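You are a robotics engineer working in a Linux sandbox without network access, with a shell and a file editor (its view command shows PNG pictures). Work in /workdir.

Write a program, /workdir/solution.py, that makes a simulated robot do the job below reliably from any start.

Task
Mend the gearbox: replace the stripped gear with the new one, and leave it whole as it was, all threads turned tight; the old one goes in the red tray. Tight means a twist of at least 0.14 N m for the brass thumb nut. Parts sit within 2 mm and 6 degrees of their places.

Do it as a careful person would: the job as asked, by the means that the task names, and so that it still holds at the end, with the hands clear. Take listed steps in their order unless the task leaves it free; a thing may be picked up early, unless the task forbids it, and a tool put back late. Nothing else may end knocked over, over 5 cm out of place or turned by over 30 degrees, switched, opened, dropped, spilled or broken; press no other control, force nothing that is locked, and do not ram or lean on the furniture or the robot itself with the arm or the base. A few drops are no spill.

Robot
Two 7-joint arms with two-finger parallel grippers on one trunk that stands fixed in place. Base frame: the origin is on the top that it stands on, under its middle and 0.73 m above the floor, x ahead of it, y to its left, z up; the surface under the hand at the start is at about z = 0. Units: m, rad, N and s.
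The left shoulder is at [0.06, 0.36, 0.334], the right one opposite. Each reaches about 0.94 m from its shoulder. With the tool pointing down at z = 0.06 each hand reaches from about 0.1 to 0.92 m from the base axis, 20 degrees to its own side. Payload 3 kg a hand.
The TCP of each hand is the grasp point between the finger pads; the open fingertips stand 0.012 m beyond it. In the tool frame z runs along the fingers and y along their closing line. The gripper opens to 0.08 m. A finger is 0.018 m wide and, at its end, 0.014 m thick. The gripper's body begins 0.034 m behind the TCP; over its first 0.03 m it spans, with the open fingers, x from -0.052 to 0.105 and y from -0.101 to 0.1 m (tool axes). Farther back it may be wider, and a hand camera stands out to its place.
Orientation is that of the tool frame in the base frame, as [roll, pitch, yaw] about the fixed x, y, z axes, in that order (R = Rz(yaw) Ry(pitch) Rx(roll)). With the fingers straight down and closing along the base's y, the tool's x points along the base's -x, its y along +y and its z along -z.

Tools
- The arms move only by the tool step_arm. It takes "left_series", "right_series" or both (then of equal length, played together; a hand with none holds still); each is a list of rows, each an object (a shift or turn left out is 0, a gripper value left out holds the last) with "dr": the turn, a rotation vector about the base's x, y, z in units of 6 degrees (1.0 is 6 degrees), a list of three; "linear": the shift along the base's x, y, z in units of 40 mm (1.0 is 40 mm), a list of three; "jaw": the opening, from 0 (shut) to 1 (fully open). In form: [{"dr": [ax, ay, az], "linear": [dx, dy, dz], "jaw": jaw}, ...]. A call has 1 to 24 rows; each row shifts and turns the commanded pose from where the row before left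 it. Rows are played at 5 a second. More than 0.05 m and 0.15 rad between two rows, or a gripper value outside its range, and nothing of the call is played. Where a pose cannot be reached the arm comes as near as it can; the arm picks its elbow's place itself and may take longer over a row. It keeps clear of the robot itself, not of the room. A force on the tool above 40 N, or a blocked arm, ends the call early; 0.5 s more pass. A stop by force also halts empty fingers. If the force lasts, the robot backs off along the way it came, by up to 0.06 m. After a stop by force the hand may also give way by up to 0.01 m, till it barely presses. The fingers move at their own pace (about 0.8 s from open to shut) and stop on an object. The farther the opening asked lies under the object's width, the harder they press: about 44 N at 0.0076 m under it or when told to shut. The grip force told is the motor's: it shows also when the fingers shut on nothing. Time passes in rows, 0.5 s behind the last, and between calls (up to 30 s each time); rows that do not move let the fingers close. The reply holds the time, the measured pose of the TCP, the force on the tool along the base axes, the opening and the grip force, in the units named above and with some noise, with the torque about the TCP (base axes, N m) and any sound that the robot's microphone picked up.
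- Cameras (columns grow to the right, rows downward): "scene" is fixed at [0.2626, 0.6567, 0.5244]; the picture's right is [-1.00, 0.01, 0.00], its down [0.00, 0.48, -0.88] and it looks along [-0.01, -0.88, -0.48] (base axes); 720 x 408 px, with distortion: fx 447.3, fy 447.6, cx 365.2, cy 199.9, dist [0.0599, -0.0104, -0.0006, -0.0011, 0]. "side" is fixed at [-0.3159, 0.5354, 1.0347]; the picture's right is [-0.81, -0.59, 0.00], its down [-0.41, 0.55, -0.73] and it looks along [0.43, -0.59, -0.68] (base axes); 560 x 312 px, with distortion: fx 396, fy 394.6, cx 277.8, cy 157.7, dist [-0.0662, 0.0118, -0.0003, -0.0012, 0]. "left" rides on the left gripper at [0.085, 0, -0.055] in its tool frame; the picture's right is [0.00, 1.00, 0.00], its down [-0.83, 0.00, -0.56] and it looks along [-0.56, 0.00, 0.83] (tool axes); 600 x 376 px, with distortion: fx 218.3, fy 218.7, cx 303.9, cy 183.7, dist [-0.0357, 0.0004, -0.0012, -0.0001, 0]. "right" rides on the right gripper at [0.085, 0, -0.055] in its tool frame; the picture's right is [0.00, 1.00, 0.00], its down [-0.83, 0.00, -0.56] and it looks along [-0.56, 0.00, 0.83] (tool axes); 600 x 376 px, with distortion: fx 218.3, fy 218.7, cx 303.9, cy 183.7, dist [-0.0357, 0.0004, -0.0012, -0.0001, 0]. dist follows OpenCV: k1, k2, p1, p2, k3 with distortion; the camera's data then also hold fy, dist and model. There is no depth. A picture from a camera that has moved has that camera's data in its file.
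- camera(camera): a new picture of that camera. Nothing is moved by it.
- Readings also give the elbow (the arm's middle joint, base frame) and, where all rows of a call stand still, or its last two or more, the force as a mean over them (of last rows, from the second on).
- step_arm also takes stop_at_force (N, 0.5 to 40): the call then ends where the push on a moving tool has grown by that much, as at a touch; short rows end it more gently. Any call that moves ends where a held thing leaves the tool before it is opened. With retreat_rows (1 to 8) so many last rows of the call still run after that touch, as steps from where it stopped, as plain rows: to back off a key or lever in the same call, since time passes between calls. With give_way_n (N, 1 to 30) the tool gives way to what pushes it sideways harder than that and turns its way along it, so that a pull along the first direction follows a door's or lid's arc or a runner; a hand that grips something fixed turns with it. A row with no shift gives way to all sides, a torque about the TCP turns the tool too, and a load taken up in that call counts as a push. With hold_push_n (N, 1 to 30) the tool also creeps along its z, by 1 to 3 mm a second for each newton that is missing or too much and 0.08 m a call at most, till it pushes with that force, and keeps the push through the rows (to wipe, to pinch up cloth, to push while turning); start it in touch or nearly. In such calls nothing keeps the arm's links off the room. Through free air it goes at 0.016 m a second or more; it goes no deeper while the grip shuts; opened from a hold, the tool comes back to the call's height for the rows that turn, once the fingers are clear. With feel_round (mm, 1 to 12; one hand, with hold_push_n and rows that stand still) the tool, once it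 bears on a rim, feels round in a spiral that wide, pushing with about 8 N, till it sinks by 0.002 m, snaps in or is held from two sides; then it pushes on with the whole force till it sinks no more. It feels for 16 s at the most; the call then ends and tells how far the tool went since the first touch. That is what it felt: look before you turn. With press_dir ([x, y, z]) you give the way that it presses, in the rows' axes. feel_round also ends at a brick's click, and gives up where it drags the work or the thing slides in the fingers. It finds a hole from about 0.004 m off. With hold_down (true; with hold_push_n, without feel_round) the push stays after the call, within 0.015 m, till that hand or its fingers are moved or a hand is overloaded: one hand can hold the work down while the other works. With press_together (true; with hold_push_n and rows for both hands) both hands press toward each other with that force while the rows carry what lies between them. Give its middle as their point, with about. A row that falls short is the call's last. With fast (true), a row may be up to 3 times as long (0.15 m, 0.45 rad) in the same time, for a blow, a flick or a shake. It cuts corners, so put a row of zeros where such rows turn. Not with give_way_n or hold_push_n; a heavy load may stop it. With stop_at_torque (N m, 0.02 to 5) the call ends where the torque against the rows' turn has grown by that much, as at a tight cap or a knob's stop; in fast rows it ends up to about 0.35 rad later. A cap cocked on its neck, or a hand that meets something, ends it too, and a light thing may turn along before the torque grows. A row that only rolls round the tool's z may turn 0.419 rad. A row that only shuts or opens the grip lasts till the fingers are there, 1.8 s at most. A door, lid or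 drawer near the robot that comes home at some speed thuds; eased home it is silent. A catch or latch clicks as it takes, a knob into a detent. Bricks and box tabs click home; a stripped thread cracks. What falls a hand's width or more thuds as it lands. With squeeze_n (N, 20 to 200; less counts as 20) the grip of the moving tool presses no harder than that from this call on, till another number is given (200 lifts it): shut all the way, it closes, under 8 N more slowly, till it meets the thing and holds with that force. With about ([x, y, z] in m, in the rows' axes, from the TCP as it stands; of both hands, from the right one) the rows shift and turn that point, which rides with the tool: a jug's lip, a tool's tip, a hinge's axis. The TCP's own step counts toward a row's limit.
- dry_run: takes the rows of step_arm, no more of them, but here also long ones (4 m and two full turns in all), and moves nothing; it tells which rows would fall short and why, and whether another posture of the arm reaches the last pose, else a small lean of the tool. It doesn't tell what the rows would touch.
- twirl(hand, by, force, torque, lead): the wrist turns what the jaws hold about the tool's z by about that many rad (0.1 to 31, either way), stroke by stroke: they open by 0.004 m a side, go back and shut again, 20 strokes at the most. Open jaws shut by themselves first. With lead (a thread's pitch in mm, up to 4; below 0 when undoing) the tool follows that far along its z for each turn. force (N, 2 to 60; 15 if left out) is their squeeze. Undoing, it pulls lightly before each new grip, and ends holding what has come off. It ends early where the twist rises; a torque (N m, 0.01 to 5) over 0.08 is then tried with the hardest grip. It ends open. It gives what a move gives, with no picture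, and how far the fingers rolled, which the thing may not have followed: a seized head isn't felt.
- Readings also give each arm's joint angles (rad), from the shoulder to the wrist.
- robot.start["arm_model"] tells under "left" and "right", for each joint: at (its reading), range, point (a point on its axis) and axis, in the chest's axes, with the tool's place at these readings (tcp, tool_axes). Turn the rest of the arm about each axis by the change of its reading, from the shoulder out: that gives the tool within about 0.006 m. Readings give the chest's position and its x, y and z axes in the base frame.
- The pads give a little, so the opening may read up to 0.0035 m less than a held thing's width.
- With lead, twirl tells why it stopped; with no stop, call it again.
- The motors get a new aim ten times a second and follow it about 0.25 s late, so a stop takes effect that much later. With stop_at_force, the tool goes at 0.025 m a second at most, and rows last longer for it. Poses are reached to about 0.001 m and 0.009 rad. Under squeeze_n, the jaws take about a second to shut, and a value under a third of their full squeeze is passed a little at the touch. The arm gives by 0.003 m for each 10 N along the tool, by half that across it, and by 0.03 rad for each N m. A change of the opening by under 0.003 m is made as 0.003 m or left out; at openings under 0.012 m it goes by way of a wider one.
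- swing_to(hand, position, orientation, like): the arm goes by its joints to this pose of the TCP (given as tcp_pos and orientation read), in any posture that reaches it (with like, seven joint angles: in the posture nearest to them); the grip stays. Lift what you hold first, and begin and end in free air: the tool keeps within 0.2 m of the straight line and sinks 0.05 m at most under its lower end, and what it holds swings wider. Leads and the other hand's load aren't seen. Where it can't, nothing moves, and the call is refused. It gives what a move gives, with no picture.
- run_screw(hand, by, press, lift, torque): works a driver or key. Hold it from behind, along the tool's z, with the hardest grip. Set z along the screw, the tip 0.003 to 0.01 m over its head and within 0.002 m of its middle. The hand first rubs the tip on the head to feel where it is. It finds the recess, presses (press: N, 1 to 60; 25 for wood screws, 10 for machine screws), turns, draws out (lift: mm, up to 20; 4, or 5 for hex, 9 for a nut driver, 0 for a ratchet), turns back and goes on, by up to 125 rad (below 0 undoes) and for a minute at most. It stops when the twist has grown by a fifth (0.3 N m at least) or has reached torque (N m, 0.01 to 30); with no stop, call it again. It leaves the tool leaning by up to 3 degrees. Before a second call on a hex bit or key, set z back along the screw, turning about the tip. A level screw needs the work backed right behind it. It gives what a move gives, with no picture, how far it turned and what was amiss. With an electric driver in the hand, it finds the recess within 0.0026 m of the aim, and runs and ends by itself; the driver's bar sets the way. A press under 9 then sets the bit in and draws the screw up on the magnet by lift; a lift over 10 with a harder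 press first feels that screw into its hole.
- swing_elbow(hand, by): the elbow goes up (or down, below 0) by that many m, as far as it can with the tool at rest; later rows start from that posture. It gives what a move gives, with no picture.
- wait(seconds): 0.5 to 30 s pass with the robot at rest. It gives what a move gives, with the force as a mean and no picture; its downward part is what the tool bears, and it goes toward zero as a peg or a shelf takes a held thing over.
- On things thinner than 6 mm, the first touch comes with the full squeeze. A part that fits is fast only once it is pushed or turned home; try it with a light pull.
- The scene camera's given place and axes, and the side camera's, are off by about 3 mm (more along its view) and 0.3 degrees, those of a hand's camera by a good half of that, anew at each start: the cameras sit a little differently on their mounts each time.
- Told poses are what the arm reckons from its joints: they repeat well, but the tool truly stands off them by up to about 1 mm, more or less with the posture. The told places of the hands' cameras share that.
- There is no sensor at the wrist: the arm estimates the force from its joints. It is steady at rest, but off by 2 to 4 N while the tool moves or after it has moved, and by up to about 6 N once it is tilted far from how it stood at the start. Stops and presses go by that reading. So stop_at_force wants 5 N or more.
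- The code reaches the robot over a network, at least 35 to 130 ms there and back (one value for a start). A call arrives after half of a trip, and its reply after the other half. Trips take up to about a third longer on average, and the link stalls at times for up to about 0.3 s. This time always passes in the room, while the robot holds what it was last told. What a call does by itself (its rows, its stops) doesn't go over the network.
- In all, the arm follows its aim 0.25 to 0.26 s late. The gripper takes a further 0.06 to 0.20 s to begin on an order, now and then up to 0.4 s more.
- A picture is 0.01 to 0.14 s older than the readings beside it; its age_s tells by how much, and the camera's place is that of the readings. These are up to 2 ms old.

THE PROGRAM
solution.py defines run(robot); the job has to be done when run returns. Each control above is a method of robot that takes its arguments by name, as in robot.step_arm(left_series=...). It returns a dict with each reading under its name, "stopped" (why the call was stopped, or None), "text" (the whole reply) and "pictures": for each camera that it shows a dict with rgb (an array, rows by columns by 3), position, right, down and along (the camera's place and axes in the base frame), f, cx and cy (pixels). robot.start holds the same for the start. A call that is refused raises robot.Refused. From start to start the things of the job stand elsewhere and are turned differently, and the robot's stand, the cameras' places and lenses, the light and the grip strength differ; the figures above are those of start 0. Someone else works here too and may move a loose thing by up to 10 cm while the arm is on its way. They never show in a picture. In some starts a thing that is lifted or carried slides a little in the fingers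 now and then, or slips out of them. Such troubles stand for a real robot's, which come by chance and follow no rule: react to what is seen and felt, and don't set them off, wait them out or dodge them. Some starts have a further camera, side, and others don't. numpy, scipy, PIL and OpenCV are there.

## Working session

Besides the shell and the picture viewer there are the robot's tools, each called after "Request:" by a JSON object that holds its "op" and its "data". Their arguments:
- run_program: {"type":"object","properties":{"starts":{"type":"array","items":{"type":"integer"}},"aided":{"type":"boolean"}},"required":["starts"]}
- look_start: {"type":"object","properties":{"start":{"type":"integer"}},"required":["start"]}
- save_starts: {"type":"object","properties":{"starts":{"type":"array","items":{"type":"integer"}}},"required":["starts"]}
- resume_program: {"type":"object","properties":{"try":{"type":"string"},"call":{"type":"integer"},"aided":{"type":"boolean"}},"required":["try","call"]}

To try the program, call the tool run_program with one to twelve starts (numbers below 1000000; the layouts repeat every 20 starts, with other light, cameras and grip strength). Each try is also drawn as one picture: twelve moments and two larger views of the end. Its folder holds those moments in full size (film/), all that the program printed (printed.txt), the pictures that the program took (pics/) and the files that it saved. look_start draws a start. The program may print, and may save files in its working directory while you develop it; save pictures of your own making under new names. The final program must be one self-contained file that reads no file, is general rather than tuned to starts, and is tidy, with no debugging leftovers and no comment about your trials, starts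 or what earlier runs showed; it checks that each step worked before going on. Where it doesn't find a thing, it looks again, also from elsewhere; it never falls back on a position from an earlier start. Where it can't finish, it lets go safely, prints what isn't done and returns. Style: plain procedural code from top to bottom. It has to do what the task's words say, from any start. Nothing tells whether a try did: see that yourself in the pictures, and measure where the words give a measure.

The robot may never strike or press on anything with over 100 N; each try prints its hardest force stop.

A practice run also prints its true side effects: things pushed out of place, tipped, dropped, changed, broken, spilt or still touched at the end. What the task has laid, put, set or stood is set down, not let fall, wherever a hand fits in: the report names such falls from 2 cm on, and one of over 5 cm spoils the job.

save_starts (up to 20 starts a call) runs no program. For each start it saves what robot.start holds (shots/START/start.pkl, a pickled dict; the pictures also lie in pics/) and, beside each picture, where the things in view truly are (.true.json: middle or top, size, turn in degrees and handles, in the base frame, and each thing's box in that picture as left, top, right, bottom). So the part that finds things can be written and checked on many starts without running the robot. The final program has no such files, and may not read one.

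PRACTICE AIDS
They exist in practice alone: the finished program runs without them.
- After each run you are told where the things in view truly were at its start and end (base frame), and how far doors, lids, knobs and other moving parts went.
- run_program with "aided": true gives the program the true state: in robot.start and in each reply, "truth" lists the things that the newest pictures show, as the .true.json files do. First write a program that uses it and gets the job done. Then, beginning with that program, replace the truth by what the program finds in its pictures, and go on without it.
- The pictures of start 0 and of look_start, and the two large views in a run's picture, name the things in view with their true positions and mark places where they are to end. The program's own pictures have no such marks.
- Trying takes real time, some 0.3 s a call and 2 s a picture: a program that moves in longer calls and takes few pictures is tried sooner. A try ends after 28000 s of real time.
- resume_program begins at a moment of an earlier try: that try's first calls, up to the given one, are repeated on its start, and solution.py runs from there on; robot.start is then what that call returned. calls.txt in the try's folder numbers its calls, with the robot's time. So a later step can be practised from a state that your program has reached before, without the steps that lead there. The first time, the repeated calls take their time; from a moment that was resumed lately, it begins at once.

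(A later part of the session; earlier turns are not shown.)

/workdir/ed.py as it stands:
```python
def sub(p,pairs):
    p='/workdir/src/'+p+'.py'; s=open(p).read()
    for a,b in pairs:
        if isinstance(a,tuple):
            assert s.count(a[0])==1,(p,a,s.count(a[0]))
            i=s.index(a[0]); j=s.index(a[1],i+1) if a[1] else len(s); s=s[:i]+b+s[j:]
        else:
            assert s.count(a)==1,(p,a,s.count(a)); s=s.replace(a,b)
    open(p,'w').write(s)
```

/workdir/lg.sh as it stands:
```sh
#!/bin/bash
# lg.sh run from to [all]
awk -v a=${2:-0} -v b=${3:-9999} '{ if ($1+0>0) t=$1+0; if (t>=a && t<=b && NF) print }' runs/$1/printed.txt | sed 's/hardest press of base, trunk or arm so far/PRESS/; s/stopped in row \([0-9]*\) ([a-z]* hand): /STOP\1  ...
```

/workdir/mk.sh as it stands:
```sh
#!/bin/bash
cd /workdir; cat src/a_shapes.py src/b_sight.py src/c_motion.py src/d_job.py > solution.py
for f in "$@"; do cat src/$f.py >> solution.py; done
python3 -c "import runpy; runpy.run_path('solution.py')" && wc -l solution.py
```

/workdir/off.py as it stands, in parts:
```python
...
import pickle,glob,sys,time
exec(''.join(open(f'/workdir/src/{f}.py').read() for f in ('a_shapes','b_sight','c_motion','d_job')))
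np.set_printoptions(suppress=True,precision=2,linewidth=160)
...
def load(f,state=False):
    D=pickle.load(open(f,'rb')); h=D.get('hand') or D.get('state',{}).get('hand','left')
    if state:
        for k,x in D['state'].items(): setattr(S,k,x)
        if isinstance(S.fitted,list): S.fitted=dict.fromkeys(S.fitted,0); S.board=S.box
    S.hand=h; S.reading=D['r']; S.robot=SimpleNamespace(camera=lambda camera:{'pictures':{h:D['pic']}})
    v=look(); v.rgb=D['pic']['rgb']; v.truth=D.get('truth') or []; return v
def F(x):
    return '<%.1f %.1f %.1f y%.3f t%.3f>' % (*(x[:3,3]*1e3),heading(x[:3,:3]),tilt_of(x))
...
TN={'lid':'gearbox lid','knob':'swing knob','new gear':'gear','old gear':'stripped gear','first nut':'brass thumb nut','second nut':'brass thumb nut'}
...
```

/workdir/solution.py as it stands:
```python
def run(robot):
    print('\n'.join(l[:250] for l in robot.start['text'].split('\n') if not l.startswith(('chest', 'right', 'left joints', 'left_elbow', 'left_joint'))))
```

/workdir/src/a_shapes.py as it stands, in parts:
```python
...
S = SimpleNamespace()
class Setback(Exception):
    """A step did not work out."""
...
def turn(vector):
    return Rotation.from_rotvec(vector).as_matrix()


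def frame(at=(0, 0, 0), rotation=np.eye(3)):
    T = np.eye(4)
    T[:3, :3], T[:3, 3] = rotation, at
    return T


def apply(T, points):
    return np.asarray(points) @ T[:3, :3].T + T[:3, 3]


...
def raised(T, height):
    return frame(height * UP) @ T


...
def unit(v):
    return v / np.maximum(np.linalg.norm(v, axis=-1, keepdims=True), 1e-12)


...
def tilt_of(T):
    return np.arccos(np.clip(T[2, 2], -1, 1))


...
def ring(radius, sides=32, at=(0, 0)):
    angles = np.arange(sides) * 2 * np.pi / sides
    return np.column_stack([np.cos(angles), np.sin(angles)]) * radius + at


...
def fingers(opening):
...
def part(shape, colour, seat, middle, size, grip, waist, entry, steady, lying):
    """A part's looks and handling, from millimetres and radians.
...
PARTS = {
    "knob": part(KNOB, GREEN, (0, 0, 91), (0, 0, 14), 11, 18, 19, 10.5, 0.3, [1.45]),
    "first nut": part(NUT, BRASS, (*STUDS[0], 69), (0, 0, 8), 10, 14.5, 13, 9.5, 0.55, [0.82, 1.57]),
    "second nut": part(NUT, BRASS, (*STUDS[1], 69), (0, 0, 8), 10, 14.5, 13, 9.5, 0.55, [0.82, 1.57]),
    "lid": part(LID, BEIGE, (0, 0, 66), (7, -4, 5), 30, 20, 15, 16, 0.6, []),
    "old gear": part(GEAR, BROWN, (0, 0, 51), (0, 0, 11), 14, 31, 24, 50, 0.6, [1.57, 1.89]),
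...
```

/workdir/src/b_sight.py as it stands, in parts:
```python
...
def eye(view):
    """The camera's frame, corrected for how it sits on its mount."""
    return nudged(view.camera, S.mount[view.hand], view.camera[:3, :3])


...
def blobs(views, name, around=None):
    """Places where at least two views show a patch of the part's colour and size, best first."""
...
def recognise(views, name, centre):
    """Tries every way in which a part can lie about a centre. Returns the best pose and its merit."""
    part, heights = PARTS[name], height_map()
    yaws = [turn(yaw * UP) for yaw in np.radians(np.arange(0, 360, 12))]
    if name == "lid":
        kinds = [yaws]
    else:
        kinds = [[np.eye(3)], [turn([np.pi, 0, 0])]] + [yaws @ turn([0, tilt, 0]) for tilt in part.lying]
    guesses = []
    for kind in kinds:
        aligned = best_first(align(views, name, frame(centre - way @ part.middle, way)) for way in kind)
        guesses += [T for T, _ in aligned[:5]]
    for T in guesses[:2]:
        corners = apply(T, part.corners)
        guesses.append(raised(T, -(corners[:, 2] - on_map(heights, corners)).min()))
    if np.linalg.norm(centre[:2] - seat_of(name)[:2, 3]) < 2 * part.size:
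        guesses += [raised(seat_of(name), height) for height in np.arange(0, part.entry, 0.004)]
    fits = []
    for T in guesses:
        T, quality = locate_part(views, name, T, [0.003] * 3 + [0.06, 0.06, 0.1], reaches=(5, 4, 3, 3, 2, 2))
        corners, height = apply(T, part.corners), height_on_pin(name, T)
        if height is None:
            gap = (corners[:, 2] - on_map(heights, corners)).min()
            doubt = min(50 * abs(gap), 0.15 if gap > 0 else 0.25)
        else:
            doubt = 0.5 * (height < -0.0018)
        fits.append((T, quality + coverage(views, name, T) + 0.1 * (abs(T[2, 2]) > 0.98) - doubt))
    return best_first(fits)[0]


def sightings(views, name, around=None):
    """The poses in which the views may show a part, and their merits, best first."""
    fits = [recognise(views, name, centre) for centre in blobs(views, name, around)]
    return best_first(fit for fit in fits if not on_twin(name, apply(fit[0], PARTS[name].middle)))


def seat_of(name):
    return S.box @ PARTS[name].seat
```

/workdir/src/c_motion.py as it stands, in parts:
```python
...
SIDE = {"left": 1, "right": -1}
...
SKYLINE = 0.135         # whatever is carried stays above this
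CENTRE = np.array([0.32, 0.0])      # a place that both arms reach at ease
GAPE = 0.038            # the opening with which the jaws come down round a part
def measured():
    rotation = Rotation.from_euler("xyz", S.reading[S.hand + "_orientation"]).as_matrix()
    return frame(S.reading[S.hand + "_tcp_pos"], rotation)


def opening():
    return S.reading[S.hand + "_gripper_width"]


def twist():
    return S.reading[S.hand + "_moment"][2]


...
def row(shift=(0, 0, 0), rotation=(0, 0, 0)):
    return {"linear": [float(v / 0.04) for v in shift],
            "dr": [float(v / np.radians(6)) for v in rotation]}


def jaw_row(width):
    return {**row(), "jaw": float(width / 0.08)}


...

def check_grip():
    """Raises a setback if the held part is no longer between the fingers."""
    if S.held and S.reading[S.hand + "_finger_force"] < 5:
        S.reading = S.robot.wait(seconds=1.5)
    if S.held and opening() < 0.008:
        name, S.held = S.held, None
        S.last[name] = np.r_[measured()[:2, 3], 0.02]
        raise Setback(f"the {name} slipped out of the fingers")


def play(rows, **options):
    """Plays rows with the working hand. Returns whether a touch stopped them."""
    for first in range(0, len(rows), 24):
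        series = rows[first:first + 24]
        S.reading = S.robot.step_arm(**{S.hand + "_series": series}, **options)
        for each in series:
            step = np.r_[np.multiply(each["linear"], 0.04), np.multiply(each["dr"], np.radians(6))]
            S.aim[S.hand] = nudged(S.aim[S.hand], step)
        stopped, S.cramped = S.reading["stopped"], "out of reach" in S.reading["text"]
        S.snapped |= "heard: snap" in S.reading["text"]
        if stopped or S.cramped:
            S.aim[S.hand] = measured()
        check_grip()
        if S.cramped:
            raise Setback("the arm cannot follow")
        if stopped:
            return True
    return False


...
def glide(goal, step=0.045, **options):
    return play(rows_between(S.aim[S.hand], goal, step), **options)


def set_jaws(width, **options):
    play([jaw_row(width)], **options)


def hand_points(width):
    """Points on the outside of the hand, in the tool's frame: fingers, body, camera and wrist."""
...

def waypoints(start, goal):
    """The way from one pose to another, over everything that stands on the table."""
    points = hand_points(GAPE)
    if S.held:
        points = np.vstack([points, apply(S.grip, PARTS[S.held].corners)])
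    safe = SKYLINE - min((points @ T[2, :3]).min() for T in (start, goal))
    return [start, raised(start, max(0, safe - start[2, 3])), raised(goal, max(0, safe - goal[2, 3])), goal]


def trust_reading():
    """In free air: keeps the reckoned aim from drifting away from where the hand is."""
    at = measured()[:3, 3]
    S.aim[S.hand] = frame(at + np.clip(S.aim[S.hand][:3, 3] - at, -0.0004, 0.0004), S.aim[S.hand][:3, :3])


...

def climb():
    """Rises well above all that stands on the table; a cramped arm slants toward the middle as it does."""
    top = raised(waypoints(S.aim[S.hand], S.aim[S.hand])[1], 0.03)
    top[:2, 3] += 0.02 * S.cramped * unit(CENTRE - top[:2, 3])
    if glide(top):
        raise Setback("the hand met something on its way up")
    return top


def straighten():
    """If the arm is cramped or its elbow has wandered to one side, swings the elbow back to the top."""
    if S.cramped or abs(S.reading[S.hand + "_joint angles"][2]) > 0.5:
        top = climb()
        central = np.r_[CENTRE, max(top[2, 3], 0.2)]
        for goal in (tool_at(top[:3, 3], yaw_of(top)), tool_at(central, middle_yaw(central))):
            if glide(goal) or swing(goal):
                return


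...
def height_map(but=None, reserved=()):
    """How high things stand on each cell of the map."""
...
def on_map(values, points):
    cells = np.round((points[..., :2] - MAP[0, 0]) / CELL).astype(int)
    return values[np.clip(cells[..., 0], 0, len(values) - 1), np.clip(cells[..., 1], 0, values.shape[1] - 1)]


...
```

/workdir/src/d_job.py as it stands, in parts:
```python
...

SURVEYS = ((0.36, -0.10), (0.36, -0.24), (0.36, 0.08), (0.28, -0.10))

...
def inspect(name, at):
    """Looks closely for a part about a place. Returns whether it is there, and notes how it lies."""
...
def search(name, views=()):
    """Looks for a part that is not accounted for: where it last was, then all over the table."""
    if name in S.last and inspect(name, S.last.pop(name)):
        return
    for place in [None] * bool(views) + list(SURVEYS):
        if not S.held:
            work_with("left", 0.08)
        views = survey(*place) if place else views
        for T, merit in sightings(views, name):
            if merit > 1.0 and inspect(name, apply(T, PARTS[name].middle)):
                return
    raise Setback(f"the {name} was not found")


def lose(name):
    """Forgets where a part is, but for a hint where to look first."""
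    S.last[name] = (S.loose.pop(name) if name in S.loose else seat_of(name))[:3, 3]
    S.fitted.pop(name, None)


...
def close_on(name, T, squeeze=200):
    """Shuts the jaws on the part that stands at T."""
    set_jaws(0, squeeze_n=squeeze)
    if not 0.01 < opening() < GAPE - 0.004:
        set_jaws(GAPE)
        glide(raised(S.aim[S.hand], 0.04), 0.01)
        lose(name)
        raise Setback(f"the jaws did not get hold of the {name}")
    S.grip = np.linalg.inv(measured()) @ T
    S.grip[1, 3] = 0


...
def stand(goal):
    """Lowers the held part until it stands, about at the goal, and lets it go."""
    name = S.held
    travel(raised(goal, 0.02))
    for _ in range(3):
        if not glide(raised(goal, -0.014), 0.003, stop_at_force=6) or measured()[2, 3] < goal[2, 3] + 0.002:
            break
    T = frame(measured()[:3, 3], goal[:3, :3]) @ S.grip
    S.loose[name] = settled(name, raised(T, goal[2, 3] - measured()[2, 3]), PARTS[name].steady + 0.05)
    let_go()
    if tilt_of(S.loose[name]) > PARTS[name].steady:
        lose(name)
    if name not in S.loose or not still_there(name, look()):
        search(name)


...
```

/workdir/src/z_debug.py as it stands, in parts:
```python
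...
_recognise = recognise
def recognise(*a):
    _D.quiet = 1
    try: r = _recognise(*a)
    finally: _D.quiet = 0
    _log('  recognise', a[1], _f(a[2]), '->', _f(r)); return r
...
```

```bash
cd /workdir && awk 'NR>=30 && NR<=96 {printf "%s:%s%s ", $1,$2,($4=="step_arm"?"":"("$4")")}' runs/037_start301/calls.txt; echo; awk 'NR>=200 && NR<=412 {printf "%s:%s%s ", $1,$2,($4=="step_arm"?"":"("$4")")}' runs/037_start301/calls.txt
```

```text
30:49.0(camera) 31:62.0 32:65.0 33:65.1(camera) 34:66.4 35:68.7 36:69.9 37:70.7 38:71.5 39:72.3 40:73.1 41:74.1 42:75.3 43:76.9(dry_run) 44:79.1 45:82.0 46:82.1(camera) 47:84.8 48:87.2 49:88.0 50:89.2 51:90.2 52:90.3(camera) 53:95.8 54:98.0 55:99.2 56:99.3(camera) 57:100.5 58:102.7 59:104.0 60:107.0 61:110.8 62:111.8 63:112.8 64:115.8 65:119.7 66:120.5 67:121.5 68:124.5 69:128.4 70:129.2 71:130.2 72:133.2 73:137.2 74:138.0 75:139.0 76:142.0 77:145.8 78:146.8 79:149.8 80:153.3 81:154.1 82:154.9 83:156.1 84:159.1 85:163.0 86:164.0 87:167.0 88:167.8 89:169.0 90:171.4 91:172.2 92:175.3(swing_to) 93:175.4(dry_run) 94:177.8 95:180.7 96:180.8(camera) 
200:353.2 201:355.4 202:356.7 203:360.3 204:360.4(camera) 205:360.7(dry_run) 206:364.9 207:365.7 208:365.8(camera) 209:371.2 210:373.6 211:374.4 212:375.6 213:376.6 214:376.7(camera) 215:378.0 216:378.8 217:384.6(swing_to) 218:386.7(swing_to) 219:387.3(dry_run) 220:387.4(dry_run) 221:392.4 222:396.2 223:396.3(camera) 224:397.9 225:400.1 226:400.2(camera) 227:401.7 228:402.9 229:403.0(camera) 230:403.6(dry_run) 231:407.8 232:410.6 233:410.7(camera) 234:413.3 235:415.8 236:416.6 237:417.8 238:418.8 239:418.9(camera) 240:419.6(dry_run) 241:421.6 242:424.2 243:424.3(camera) 244:426.0 245:428.0 246:428.1(camera) 247:429.4 248:430.4 249:430.5(camera) 250:433.4 251:434.9 252:435.0(camera) 253:435.9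 254:436.7 255:437.6 256:438.4 257:439.2 258:440.1 259:440.9 260:441.7 261:442.5 262:443.3 263:444.1 264:444.9 265:445.8 266:446.6 267:447.4 268:448.2 269:449.0 270:449.9 271:450.7 272:451.5 273:452.3 274:453.1 275:453.9 276:454.7 277:455.6 278:456.4 279:457.2 280:458.0 281:458.8 282:459.6 283:460.8 284:461.9 285:462.0(camera) 286:462.7(dry_run) 287:464.7 288:467.7 289:467.8(camera) 290:469.4 291:471.7 292:471.8(camera) 293:473.0 294:474.2 295:474.4(camera) 296:477.0 297:479.3 298:479.4(camera) 299:480.4 300:481.2 301:482.0 302:482.8 303:483.6 304:484.4 305:485.2 306:486.1 307:486.9 308:487.7 309:488.5 310:489.3 311:490.1 312:490.9 313:491.8 314:492.6 315:493.4 316:494.2 317:495.0 318:496.0 319:496.8 320:497.6 321:498.8 322:499.8 323:499.9(camera) 324:500.6(dry_run) 325:503.8 326:506.9 327:507.1(camera) 328:508.7 329:510.7 330:510.8(camera) 331:512.3 332:513.5 333:513.6(camera) 334:519.1 335:520.1 336:522.5 337:522.6(camera) 338:523.5 339:524.4 340:525.2 341:526.0 342:526.8 343:527.6 344:528.4 345:529.2 346:530.1 347:530.9 348:531.7 349:538.5 350:539.3 351:540.1 352:540.9 353:542.2 354:543.2 355:543.3(camera) 356:544.2 357:546.4 358:548.4 359:551.6 360:555.5 361:556.3 362:557.1 363:558.7 364:561.9 365:565.8 366:566.6 367:567.4 368:569.0 369:572.0 370:575.9 371:577.7 372:580.7 373:584.1 374:584.9 375:585.8 376:587.4 377:590.4 378:594.2 379:595.9 380:598.9 381:602.3 382:603.1 383:603.9 384:605.3 385:608.4 386:612.2 387:613.0 388:614.6 389:617.7 390:621.5 391:622.3 392:623.7 393:624.5 394:625.4 395:626.2 396:627.2 397:628.0 398:629.0 399:630.0 400:630.2(camera) 401:630.9(dry_run) 402:636.4 403:639.6 404:642.8 405:642.9(camera) 406:644.5 407:646.5 408:646.6(camera) 409:648.3 410:649.5 411:649.6(camera) 412:651.9 
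```

```bash
cd /workdir && grep -h " play 1 " runs/038_start318/printed.txt | awk '{for(i=1;i<=NF;i++) if($i=="w"){w=$(i+1); f=$(i+2); if (w<30 && w>8) print int(f/5)*5}}' | sort -n | uniq -c | tr '\n' ';'; echo; python3 - <<'EOF'
exec(open('/workdir/ed.py').read())
sub('c_motion',[
('''def twist():
''','''def squeezing():
    return S.reading[S.hand + "_finger_force"] > 5


def twist():
'''),
(('def check_grip():','def play('),'''def check_grip():
    """Raises a setback if the held part is no longer between the fingers. Slack jaws are shut first."""
    if S.held and not squeezing():
        S.reading = S.robot.step_arm(**{S.hand + "_series": [jaw_row(0)] + [row()] * 5})
    if S.held and (opening() < 0.008 or not squeezing()):
        name, S.held = S.held, None
        S.last[name] = np.r_[measured()[:2, 3], 0.02]
        raise Setback(f"the {name} slipped out of the fingers")


'''),
('''def set_jaws(width, **options):
    play([jaw_row(width)], **options)
''','''def set_jaws(width, **options):
    """Opens or shuts the jaws. A stop by force halts them, so the order is then given again."""
    if all(play([jaw_row(width)], **options) for _ in range(3)):
        raise Setback("the jaws are blocked")
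'''),
(('def waypoints(','def trust_reading('),'''def safe_height(*poses):
    """The height of the TCP at which the hand and its load, turned as in these poses, clear everything."""
    points = hand_points(GAPE)
    if S.held:
        points = np.vstack([points, apply(S.grip, PARTS[S.held].corners)])
    return SKYLINE - min((points @ T[2, :3]).min() for T in poses)


def waypoints(start, goal):
    """The way from one pose to another, over everything that stands on the table."""
    safe = safe_height(start, goal)
    return [start, raised(start, max(0, safe - start[2, 3])), raised(goal, max(0, safe - goal[2, 3])), goal]


'''),
(('def climb():','def straighten():'),'''def climb():
    """Rises well above all that stands on the table; a cramped arm also makes for the middle."""
    aim = S.aim[S.hand]
    rise = max(0, safe_height(aim) + 0.03 - aim[2, 3])
    inward = S.cramped * (0.02 if rise > 0.03 else 0.06) * unit(CENTRE - aim[:2, 3])
    top = frame([*inward, rise]) @ aim
    if glide(top):
        raise Setback("the hand met something on its way up")
    return top


'''),
])
sub('d_job',[
('(0.36, -0.24)','(0.36, -0.20)'),
('    if not 0.01 < opening() < GAPE - 0.004:\n','    if not (0.01 < opening() < GAPE - 0.004 and squeezing()):\n'),
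('''    """Lowers the held part until it stands, about at the goal, and lets it go."""
''','''    """Lowers the held part until it stands, about at the goal, and lets it go.

    A part that was held at a slant may come to rest in any way, so it is looked at afresh.
    """
'''),
('''    if tilt_of(S.loose[name]) > PARTS[name].steady:
        lose(name)
''','''    if S.grip[2, 2] > -0.99:
        lose(name)
'''),
])
sub('b_sight',[
('''    """Tries every way in which a part can lie about a centre. Returns the best pose and its merit."""
''','''    """Tries every way in which a part can lie about a centre. Returns the best pose and its merit.

    Beside a step, such as the edge of the stand's plate, the part may also lean.
    """
'''),
('''        kinds = [[np.eye(3)], [turn([np.pi, 0, 0])]] + [yaws @ turn([0, tilt, 0]) for tilt in part.lying]
''','''        beside_step = np.ptp(on_map(heights, ring(part.size, 12, centre[:2]))) > 0.004
        tilts = part.lying + [0.4, np.pi - 0.4] * int(beside_step)
        kinds = [[np.eye(3)], [turn([np.pi, 0, 0])]] + [yaws @ turn([0, tilt, 0]) for tilt in tilts]
'''),
])
EOF
./mk.sh
cat > /tmp/h2.py <<'EOF'
exec(open('/workdir/off.py').read())
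for a,b in ((53,54),(57,58),(61,62),(69,70),(73,74),(79,80),(83,84),(89,90),(101,102)):
    vs=[load('/workdir/runs/038_start318/v%03d.pkl'%n,True) for n in (a,b)]
    t=time.time(); f=sightings(vs,'first nut',np.array([0.28,-0.123,0.02]))
    print(a,b,[(F(T),round(m,2),(apply(T,PARTS['first nut'].middle)*1e3).round().tolist()) for T,m in f[:1]],round(time.time()-t,1))
EOF
python3 /tmp/h2.py
```

```text
     24 15;      2 25;     13 30;    189 35;
1644 solution.py
53 54 [('<279.7 -126.1 26.3 y1.510 t2.700>', np.float64(1.45), [280.0, -123.0, 19.0])] 8.6
57 58 [('<279.4 -126.0 26.3 y1.526 t2.708>', np.float64(1.45), [279.0, -123.0, 19.0])] 4.0
61 62 [('<279.3 -122.6 29.5 y-1.008 t3.094>', np.float64(1.26), [280.0, -122.0, 22.0])] 4.1
69 70 [('<279.4 -126.0 26.8 y1.608 t2.710>', np.float64(1.52), [279.0, -123.0, 20.0])] 3.9
73 74 [('<279.3 -126.1 26.8 y1.473 t2.704>', np.float64(1.44), [280.0, -123.0, 20.0])] 3.9
79 80 [('<282.6 -128.3 11.3 y2.143 t0.811>', np.float64(1.22), [279.0, -123.0, 17.0])] 3.8
83 84 [('<279.3 -122.4 29.1 y-0.247 t3.087>', np.float64(1.29), [279.0, -122.0, 21.0])] 3.8
89 90 [('<275.1 -127.4 12.5 y0.875 t0.794>', np.float64(1.22), [279.0, -123.0, 18.0])] 2.0
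101 102 [('<279.5 -122.2 9.5 y-0.001 t0.038>', np.float64(1.4), [279.0, -122.0, 17.0])] 3.8
```

```bash
cd /workdir && python3 - <<'EOF'
exec(open('/workdir/ed.py').read())
sub('b_sight',[
('''    """Tries every way in which a part can lie about a centre. Returns the best pose and its merit.

    Beside a step, such as the edge of the stand's plate, the part may also lean.
    """
''','''    """Tries every way in which a part can lie about a centre. Returns the best pose and its merit."""
'''),
('''        beside_step = np.ptp(on_map(heights, ring(part.size, 12, centre[:2]))) > 0.004
        tilts = part.lying + [0.4, np.pi - 0.4] * int(beside_step)
        kinds = [[np.eye(3)], [turn([np.pi, 0, 0])]] + [yaws @ turn([0, tilt, 0]) for tilt in tilts]
''','''        ends = [np.eye(3), turn([np.pi, 0, 0])]
        kinds = ([[end] for end in ends] + [yaws @ turn([0, tilt, 0]) for tilt in part.lying]
                 + [[lean @ end] for lean in leanings(heights, centre, part.size) for end in ends])
'''),
('''def recognise(''','''def leanings(heights, centre, size):
    """How a part is turned if it rests half on a step near it, such as the edge of the stand's plate."""
    around = ring(2 * size, 24)
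    levels = np.minimum(on_map(heights, centre[:2] + around), 0.017)
    axis = unit(np.cross([*(levels @ around), 0], UP))
    return [turn(angle * axis) for angle in (0.3, 0.5)] if np.ptp(levels) > 0.004 else []


def recognise('''),
])
EOF
python3 /tmp/h2.py
cat > /tmp/h3.py <<'EOF'
# every close inspection in the logged runs: recogniser with and without the leaning poses, against the truth
exec(open('/workdir/off.py').read())
import re
part_i=int(sys.argv[1]); jobs=[]
for d in sorted(glob.glob('/workdir/runs/03[458]_start*')):
    L=open(d+'/printed.txt').read().split('\n')
    for i,l in enumerate(L):
        m=re.search(r'inspect ([a-z ]+) \[(.*)\]',l)
        if not m: continue
        ns=[]
        for x in L[i+1:]:
            if 'inspect ->' in x: break
            if (k:=re.search(r' look (\d+)',x)): ns.append(int(k.group(1)))
        if len(ns)>=2: jobs.append((d,m.group(1),np.array(eval(m.group(2)))*1e-3,ns[-2:]))
real=leanings
for d,name,at,ns in jobs[part_i::2]:
    vs=[load(d+'/v%03d.pkl'%n,True) for n in ns]
    if name=='lid': continue
    cs=blobs(vs,name,at); H=height_map()
    if not any(real(H,c,PARTS[name].size) for c in cs): continue
    res=[]
    for leanings in (lambda *a:[],real):
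        f=sightings(vs,name,at); res.append(f[0] if f else None)
    if res[0] is None or res[1] is None: continue
    mid=apply(res[1][0],PARTS[name].middle)
    tr=[t.get('tilt') or 0 for v in vs for t in v.truth if t['name']==TN[name] and np.linalg.norm(np.array(t['centre'])-mid)<0.015]
    changed=abs(res[0][1]-res[1][1])>1e-6
    print('CHANGED' if changed else 'same',d[-11:],name,ns,'true',tr[:1],*['t%d m%.2f'%(np.degrees(tilt_of(T)),m) for T,m in res],flush=True)
EOF
(OMP_NUM_THREADS=1 timeout 540 python3 /tmp/h3.py 0 > /tmp/h3_0.txt 2>&1 &  OMP_NUM_THREADS=1 timeout 540 python3 /tmp/h3.py 1 > /tmp/h3_1.txt 2>&1; wait); cat /tmp/h3_?.txt | grep -c same; cat /tmp/h3_?.txt | grep -v same
```

```text
53 54 [('<279.6 -126.1 26.4 y-0.011 t2.680>', np.float64(1.47), [280.0, -123.0, 19.0])] 4.5
57 58 [('<279.4 -126.0 26.3 y0.001 t2.663>', np.float64(1.42), [279.0, -122.0, 19.0])] 2.1
61 62 [('<279.4 -126.1 26.4 y-0.057 t2.689>', np.float64(1.53), [279.0, -123.0, 19.0])] 2.2
69 70 [('<279.4 -126.0 26.9 y0.001 t2.735>', np.float64(1.51), [279.0, -123.0, 20.0])] 2.2
73 74 [('<279.4 -126.2 26.7 y-0.054 t2.662>', np.float64(1.43), [280.0, -122.0, 20.0])] 2.3
79 80 [('<279.4 -126.0 26.1 y-0.057 t2.664>', np.float64(1.41), [280.0, -122.0, 19.0])] 2.3
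83 84 [('<279.1 -125.9 26.8 y-0.068 t2.748>', np.float64(1.51), [279.0, -123.0, 19.0])] 2.4
89 90 [('<279.3 -126.3 26.1 y0.029 t2.731>', np.float64(1.48), [279.0, -123.0, 19.0])] 2.2
101 102 [('<279.3 -126.0 26.6 y-0.010 t2.682>', np.float64(1.5), [279.0, -122.0, 19.0])] 2.3
40
CHANGED 38_start318 first nut [53, 54] true [154] t178 m1.22 t153 m1.47
CHANGED 38_start318 first nut [61, 62] true [154] t177 m1.26 t154 m1.53
CHANGED 38_start318 first nut [73, 74] true [154] t1 m1.20 t152 m1.43
CHANGED 38_start318 first nut [79, 80] true [154] t46 m1.22 t152 m1.41
CHANGED 38_start318 first nut [93, 94] true [154] t46 m1.20 t158 m1.45
CHANGED 38_start318 first nut [101, 102] true [154] t2 m1.40 t153 m1.50
CHANGED 38_start318 first nut [57, 58] true [154] t46 m1.21 t152 m1.42
CHANGED 38_start318 first nut [69, 70] true [154] t0 m1.25 t156 m1.51
CHANGED 38_start318 first nut [83, 84] true [154] t176 m1.29 t157 m1.51
CHANGED 38_start318 first nut [89, 90] true [154] t45 m1.22 t156 m1.48
CHANGED 38_start318 first nut [97, 98] true [154] t45 m1.16 t157 m1.41
```

```bash
cd /workdir && python3 - <<'EOF'
exec(open('/workdir/ed.py').read())
sub('d_job',[
('''    """Looks for a part that is not accounted for: where it last was, then all over the table."""
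''','''    """Looks for a part that is not accounted for: where it last was, all over the table, and on its pin."""
'''),
('''    raise Setback(f"the {name} was not found")
''','''    if not inspect(name, seat_of(name)[:3, 3]):
        raise Setback(f"the {name} was not found")
'''),
])
EOF
cat > res.py <<'EOF'
"""practice-only: python3 res.py STATE.pkl 'code' -> solution.py that starts from a saved state and runs the code"""
import pickle,sys,subprocess,numpy as np
st=pickle.load(open(sys.argv[1],'rb'))['state']
subprocess.run(['/workdir/mk.sh','z_debug'])
np.set_printoptions(precision=8,threshold=100000)
body='\n'.join('    '+l for l in sys.argv[2].strip().split('\n'))
open('/workdir/solution.py','a').write(f'''
from numpy import array, float32
def _run(robot):
    S.robot, S.reading, S.aim, S.calibrated = robot, robot.start, {{}}, {{"left", "right"}}
    S.snapped = S.cramped = False
    for S.hand in SIDE: S.aim[S.hand] = measured()
    for k, x in {st!r}.items(): setattr(S, k, x)
{body}
''')
EOF
python3 res.py runs/038_start318/v025.pkl '
_D.verbose = 1
name = "old gear"
close_on(name, seat_of(name)); now_holding(name)
glide(raised(S.aim[S.hand], 0.06), 0.004)
_log("held", S.held, held_squarely(look()))
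' && grep -n "camera" runs/038_start318/calls.txt | sed -n '52,53p'; awk '$2>574 && $2<600' runs/038_start318/calls.txt | tr '\n' ';'
```

```text
1736 solution.py
374:374 575.5 s camera
381:381 598.7 s camera
372 574.2 s step_arm;373 575.4 s step_arm;374 575.5 s camera;375 586.5 s dry_run;376 591.7 s step_arm;377 593.3 s step_arm;378 593.5 s dry_run;379 595.5 s step_arm;380 598.6 s step_arm;381 598.7 s camera;382 598.9 s dry_run;
```

Request:
{"op": "resume_program", "data": {"try": "037_start318", "call": 213, "aided": true}}

```text
start 318: the program ran to its end; ended at 374 s after 4 calls; force stops 1, the hardest at 40 N; side effects: gb worn is still touched; picture: runs/044_start318/film.png
truly, at the start (base frame, m): gear middle [0.335, -0.161, 0.025], turned 75.0 degrees; gearbox lid middle [0.263, -0.064, 0.076], turned -90.0 degrees; brass thumb nut middle [0.309, -0.041, 0.076], turned -90.0 degrees; brass thumb nut middle [0.217, -0.093, 0.076], turned -90.0 degrees; swing knob middle [0.253, -0.053, 0.104], turned -90.0 degrees; scrap top [0.263, 0.202, 0.013], turned -90.0 degrees; gearbox leaflet middle [0.496, -0.082, 0.133], turned -85.0 degrees; yellow t-shirt middle [0.479, -0.453, 0.035], its own corners (two of the hem, then the upper outer ends) [[0.56, -0.458, 0.002], [0.484, -0.476, 0.001], [0.463, -0.355, 0.001], [0.54, -0.526, 0.003]], the middle of its top edge [0.387, -0.4, 0.002], 17% lying open; blue shorts middle [0.502, 0.333, 0.033], its own corners (two of the hem, then the upper outer ends) [[0.554, 0.324, 0.001], [0.549, 0.441, 0.001], [0.441, 0.455, 0.003], [0.414, 0.306, 0.003]], the middle of its top edge [0.486, 0.411, 0.001], 18% lying open; motor on its stand middle [0.26, 0.001, 0.061], turned -90.0 degrees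; repair board middle [0.263, -0.058, 0.005], turned -90.0 degrees; red tray middle [0.263, 0.202, 0.02], turned -90.0 degrees
truly, at the end (base frame, m): gear middle [0.335, -0.161, 0.025], turned 75.0 degrees; gearbox lid middle [0.241, -0.231, 0.02], turned -163.0 degrees; brass thumb nut middle [0.323, -0.308, 0.016], turned -130.0 degrees; brass thumb nut middle [0.293, -0.368, 0.016], turned 120.0 degrees; swing knob middle [0.337, -0.233, 0.022], turned -29.0 degrees; stripped gear middle [0.253, -0.053, 0.127], turned -93.0 degrees; scrap top [0.263, 0.202, 0.013], turned -90.0 degrees; motor on its stand middle [0.26, 0.001, 0.061], turned -90.0 degrees; repair board middle [0.263, -0.058, 0.005], turned -90.0 degrees; gearbox leaflet middle [0.496, -0.082, 0.133], turned -85.0 degrees; red tray middle [0.263, 0.202, 0.02], turned -90.0 degrees
nde
 370.5      play 1 <251.8 -51.5 82.4 y2.096 t0.004v> lag -0.1 F [0.9, -0.4, 0.3] M 0.07 w 12.9 39.1
 374.3      play 16 <251.8 -51.9 143.3 y2.096 t0.004v> lag 0.8 F [0.3, 0.5, 0.3] M -0.05 w 12.9 39.0
 374.3  look 1 <251.8 -51.9 143.3 y2.096 t0.004v> w 12.9 held old gear <251.8 -51.8 111.9 y0.002 t0.000> old[253, -53, 127] y-93.0 t0
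 374.3 .   fit <251.8 -51.8 111.9 y0.002 t0.000> -> (<251.4 -51.0 111.8 y0.002 t0.029> 0.6812) 
 374.3 .   fit <251.8 -51.8 107.9 y0.002 t0.000> -> (<251.4 -52.0 108.2 y0.002 t0.010> 0.3681) 
 374.3 .   fit <251.8 -51.8 104.9 y0.002 t0.000> -> (<251.4 -52.0 105.1 y0.002 t0.001> 0.3328) 
 374.3  held_squarely #1 -> True 
 374.3  held old gear True
```

```bash
cd /workdir && python3 res.py runs/038_start318/v025.pkl '
S.hand = "left"; S.fitted = {}; S.last = {}
S.loose.update({"lid": frame([0.241, -0.231, 0.009], turn(-1.27 * UP)) @ frame([-0.010, 0.011, 0]), "first nut": frame([0.323, -0.308, 0.009]), "second nut": frame([0.293, -0.368, 0.009]), "knob": frame([0.337, -0.233, 0.009])})
print("RESULT", persist(discard, "old gear"), persist(rest))
'
```

```text
1736 solution.py
```

Request:
{"op": "resume_program", "data": {"try": "037_start318", "call": 258, "aided": true}}

```text
start 318: the program ran to its end; ended at 943 s after 226 calls; force stops 0; side effects: none; picture: runs/045_start318/film.png
truly, at the start (base frame, m): gear middle [0.335, -0.161, 0.025], turned 75.0 degrees; gearbox lid middle [0.263, -0.064, 0.076], turned -90.0 degrees; brass thumb nut middle [0.309, -0.041, 0.076], turned -90.0 degrees; brass thumb nut middle [0.217, -0.093, 0.076], turned -90.0 degrees; swing knob middle [0.253, -0.053, 0.104], turned -90.0 degrees; scrap top [0.263, 0.202, 0.013], turned -90.0 degrees; gearbox leaflet middle [0.496, -0.082, 0.133], turned -85.0 degrees; yellow t-shirt middle [0.479, -0.453, 0.035], its own corners (two of the hem, then the upper outer ends) [[0.56, -0.458, 0.002], [0.484, -0.476, 0.001], [0.463, -0.355, 0.001], [0.54, -0.526, 0.003]], the middle of its top edge [0.387, -0.4, 0.002], 17% lying open; blue shorts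 middle [0.502, 0.333, 0.033], its own corners (two of the hem, then the upper outer ends) [[0.554, 0.324, 0.001], [0.549, 0.441, 0.001], [0.441, 0.455, 0.003], [0.414, 0.306, 0.003]], the middle of its top edge [0.486, 0.411, 0.001], 18% lying open; motor on its stand middle [0.26, 0.001, 0.061], turned -90.0 degrees; repair board middle [0.263, -0.058, 0.005], turned -90.0 degrees; red tray middle [0.263, 0.202, 0.02], turned -90.0 degrees
truly, at the end (base frame, m): gear middle [0.335, -0.161, 0.025], turned 75.0 degrees; gearbox lid middle [0.241, -0.231, 0.02], turned -163.0 degrees; brass thumb nut middle [0.323, -0.308, 0.016], turned -130.0 degrees; brass thumb nut middle [0.293, -0.368, 0.016], turned 120.0 degrees; swing knob middle [0.337, -0.233, 0.022], turned -29.0 degrees; stripped gear middle [0.253, -0.053, 0.067], turned -90.0 degrees; scrap top [0.263, 0.202, 0.013], turned -90.0 degrees
-1.122 t0.000v> -> True 
 928.7 .. look 79 <251.2 -52.6 125.1 y-1.123 t0.002v> w 79.6  old[253, -53, 67] y-90.0 t0
 928.7 .. in_reach <251.2 -51.8 125.0 y1.962 t0.000v> -> True 
 933.0 .. look 80 <250.9 -53.0 124.9 y1.960 t0.002v> w 79.6  old[253, -53, 67] y-90.0 t0
 933.0 .. blobs (#79 #80) old gear [251.2, -51.8, 51.0] -> () 
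 933.0 . inspect -> False 
Setback: the old gear was not found.
 933.0  ===== w
 933.0  rest
 941.1 . swing True [0.597, -0.124, 0.545, 2.513, 0.096, 0.738, -3.255] -> [0.682, -0.456, 0.03, 2.539, 0.016, 1.059, 0.7]
 943.2 . swing True [0.682, -0.456, 0.03, 2.539, 0.016, 1.059, 0.7] -> [-0.066, -0.335, 0.051, 1.838, 0.017, 1.639, -0.014]
RESULT False True
```

```bash
cd /workdir && ./lg.sh 045_start318 0 9999 | grep -v " fit \|blobs\|recognise" | cut -c1-170 | head -60; python3 res.py runs/038_start318/v053.pkl '
S.last = {"first nut": np.array([0.243, -0.190, 0.02])}
print("RESULT", persist(put_on, "first nut"), persist(rest))
'
```

```text
 450.9 ===== discard old gear
 450.9 search old gear
 454.8 . swing True [0.661, 0.613, 0.635, 1.396, -0.361, 1.248, 1.319] -> [1.072, 0.531, 0.079, 1.4, -0.042, 1.215, 1.152]
 456.6 . look 1 <359.8 -40.4 300.3 y-0.003 t0.450v> w 79.6 
 457.9 . look 2 <360.0 -140.8 299.5 y-0.003 t0.450v> w 79.6 
 470.7 . look 3 <360.0 -140.3 300.0 y-0.002 t0.450v> w 79.6 
 472.0 . look 4 <359.9 -239.3 299.7 y-0.003 t0.450v> w 79.6 
 486.4 . look 5 <359.5 140.2 299.3 y-0.001 t0.450v> w 79.6 
 487.7 . look 6 <360.0 39.8 300.2 y-0.003 t0.452v> w 79.6 
 490.7 . look 7 <279.9 -40.6 299.8 y-0.002 t0.448v> w 79.6 
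 492.1 . look 8 <279.6 -140.2 300.4 y-0.004 t0.452v> w 79.6 
 492.1 . inspect old gear [251.2, -51.8, 51.0]
 503.6 .. look 9 <251.6 -52.3 126.2 y-1.119 t0.004v> w 79.6 old[253, -53, 67] y-90.0 t0
 507.9 .. look 10 <251.1 -52.3 125.0 y1.964 t0.002v> w 79.6 old[253, -53, 67] y-90.0 t0
 507.9 . inspect -> False 
Setback: the old gear was not found.
 507.9 search old gear
 516.7 . look 11 <360.2 -41.4 301.1 y0.005 t0.452v> w 79.6 
 518.0 . look 12 <359.6 -141.4 300.3 y-0.002 t0.452v> w 79.6 
 522.0 . look 13 <360.1 -140.4 300.3 y-0.001 t0.452v> w 79.6 
 523.3 . look 14 <360.0 -239.8 300.6 y0.001 t0.450v> w 79.6 
 536.2 . look 15 <360.0 141.0 299.9 y0.000 t0.452v> w 79.6 
 537.7 . look 16 <359.3 39.1 299.8 y-0.001 t0.452v> w 79.6 
 539.9 . look 17 <280.0 -39.9 300.1 y-0.001 t0.452v> w 79.6 
 541.2 . look 18 <279.4 -139.5 300.3 y-0.002 t0.452v> w 79.6 
 541.2 . inspect old gear [251.2, -51.8, 51.0]
 551.4 .. look 19 <250.9 -52.1 125.6 y-1.124 t0.003v> w 79.6 old[253, -53, 67] y-90.0 t0
 554.9 .. swing True [0.578, -0.017, 0.562, 2.541, 0.012, 0.62, 0.005] -> [0.576, -0.016, 0.562, 2.541, 0.01, 0.616, 0.007]
 558.2 .. swing True [0.576, -0.016, 0.562, 2.541, 0.01, 0.616, 0.007] -> [0.578, -0.017, 0.562, 2.541, 0.012, 0.62, 0.005]
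 564.9 .. look 20 <250.6 -51.8 124.7 y1.968 t0.004v> w 79.6 old[253, -53, 67] y-90.0 t0
 564.9 . inspect -> False 
Setback: the old gear was not found.
 564.9 search old gear
 568.6 . swing True [0.487, -0.019, 0.651, 2.546, 0.017, 0.609, -3.192] -> [0.487, -0.019, 0.651, 2.546, 0.017, 0.609, -3.192]
 576.8 . look 21 <359.9 -41.6 300.7 y0.004 t0.445v> w 79.6 
 581.0 . swing True [0.281, -0.129, 0.637, 2.278, 0.091, 0.969, 0.86] -> [0.798, -0.106, 0.129, 2.278, 0.014, 0.965, 0.916]
 582.4 . look 22 <359.6 -140.4 300.2 y-0.003 t0.452v> w 79.6 
 582.4 . look 23 <359.6 -140.4 300.2 y-0.003 t0.452v> w 79.6 
 594.2 . look 24 <360.4 -239.6 299.8 y0.000 t0.451v> w 79.6 
 607.4 . look 25 <359.9 139.6 299.6 y0.001 t0.450v> w 79.6 
 609.5 . look 26 <360.7 40.9 300.1 y0.001 t0.450v> w 79.6 
 611.6 . look 27 <279.9 -40.0 300.0 y-0.001 t0.448v> w 79.6 
 612.9 . look 28 <279.7 -139.7 300.3 y-0.001 t0.452v> w 79.6 
 612.9 . inspect old gear [251.2, -51.8, 51.0]
 621.6 .. look 29 <250.7 -52.8 125.6 y-1.121 t0.004v> w 79.6 old[253, -53, 67] y-90.0 t0
 626.0 .. look 30 <250.3 -52.2 125.4 y1.965 t0.002v> w 79.6 old[253, -53, 67] y-90.0 t0
 626.0 . inspect -> False 
Setback: the old gear was not found.
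 626.0 search old gear
 634.8 . look 31 <359.8 -41.2 301.7 y0.001 t0.448v> w 79.6 
 636.2 . look 32 <358.7 -140.8 300.2 y-0.004 t0.449v> w 79.6 
 644.8 . look 33 <359.8 -140.8 300.2 y-0.004 t0.449v> w 79.6 
 646.1 . look 34 <359.6 -239.8 300.2 y-0.003 t0.447v> w 79.6 
 659.8 . look 35 <360.7 139.5 300.7 y-0.004 t0.447v> w 79.6 
 661.8 . look 36 <360.2 40.4 299.4 y-0.004 t0.449v> w 79.6 
 663.8 . look 37 <279.4 -39.2 300.2 y-0.005 t0.447v> w 79.6 
 665.1 . look 38 <279.8 -140.5 299.8 y-0.005 t0.449v> w 79.6 
 665.1 . inspect old gear [251.2, -51.8, 51.0]
 675.0 .. look 39 <251.7 -51.6 126.1 y-1.121 t0.001v> w 79.6 old[253, -53, 67] y-90.0 t0
 680.2 .. look 40 <250.9 -51.9 124.6 y1.964 t0.002v> w 79.6 old[253, -53, 67] y-90.0 t0
1736 solution.py
```

Request:
{"op": "resume_program", "data": {"try": "038_start318", "call": 376, "aided": true}}

```text
start 318: the program ran to its end; ended at 967 s after 212 calls; force stops 0; side effects: none; picture: runs/046_start318/film.png
truly, at the start (base frame, m): gear middle [0.335, -0.161, 0.025], turned 75.0 degrees; gearbox lid middle [0.263, -0.064, 0.076], turned -90.0 degrees; brass thumb nut middle [0.309, -0.041, 0.076], turned -90.0 degrees; brass thumb nut middle [0.217, -0.093, 0.076], turned -90.0 degrees; swing knob middle [0.253, -0.053, 0.104], turned -90.0 degrees; scrap top [0.263, 0.202, 0.013], turned -90.0 degrees; gearbox leaflet middle [0.496, -0.082, 0.133], turned -85.0 degrees; yellow t-shirt middle [0.479, -0.453, 0.035], its own corners (two of the hem, then the upper outer ends) [[0.56, -0.458, 0.002], [0.484, -0.476, 0.001], [0.463, -0.355, 0.001], [0.54, -0.526, 0.003]], the middle of its top edge [0.387, -0.4, 0.002], 17% lying open; blue shorts middle [0.502, 0.333, 0.033], its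 own corners (two of the hem, then the upper outer ends) [[0.554, 0.324, 0.001], [0.549, 0.441, 0.001], [0.441, 0.455, 0.003], [0.414, 0.306, 0.003]], the middle of its top edge [0.486, 0.411, 0.001], 18% lying open; motor on its stand middle [0.26, 0.001, 0.061], turned -90.0 degrees; repair board middle [0.263, -0.058, 0.005], turned -90.0 degrees; red tray middle [0.263, 0.202, 0.02], turned -90.0 degrees
truly, at the end (base frame, m): gear middle [0.252, -0.053, 0.067], turned 114.0 degrees; gearbox lid middle [0.261, -0.065, 0.076], turned -90.0 degrees; brass thumb nut middle [0.308, -0.042, 0.076], turned 125.0 degrees; brass thumb nut middle [0.292, -0.369, 0.016], turned 24.0 degrees; swing knob middle [0.188, -0.188, 0.022], turned 176.0 degrees; stripped gear middle [0.264, 0.198, 0.029], turned 34.0 degrees; scrap top [0.262, 0.202, 0.013], turned -90.0 degrees
 w 20.7 34.6
 958.5 ..     play 1 <307.9 -41.5 85.0 y-0.032 t0.007v> lag -0.2 F [-0.8, -2.4, 2.4] M 0.05 w 30.8 0.1
 958.5 . tighten -> True 
 961.3  look 32 <307.9 -41.5 119.7 y-0.027 t0.012v> w 37.8  lid[261, -65, 76] y-90.0 t0 nut[308, -42, 76] y125.0 t0
 961.3  check_seated first nut #32
 961.3 .   fit <307.7 -42.0 69.0 y-0.007 t0.000> -> (<307.7 -42.0 68.9 y-0.007 t0.007> 0.7084) 
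 961.3  ===== w
 961.3  rest
 964.7 . swing True [1.023, -0.058, -0.007, 2.457, 0.012, 0.747, 0.981] -> [0.691, -0.461, 0.019, 2.546, 0.017, 1.051, 0.696]
 966.7 . swing True [0.691, -0.461, 0.019, 2.546, 0.017, 1.051, 0.696] -> [-0.072, -0.337, 0.054, 1.841, 0.019, 1.635, -0.016]
RESULT True True
```

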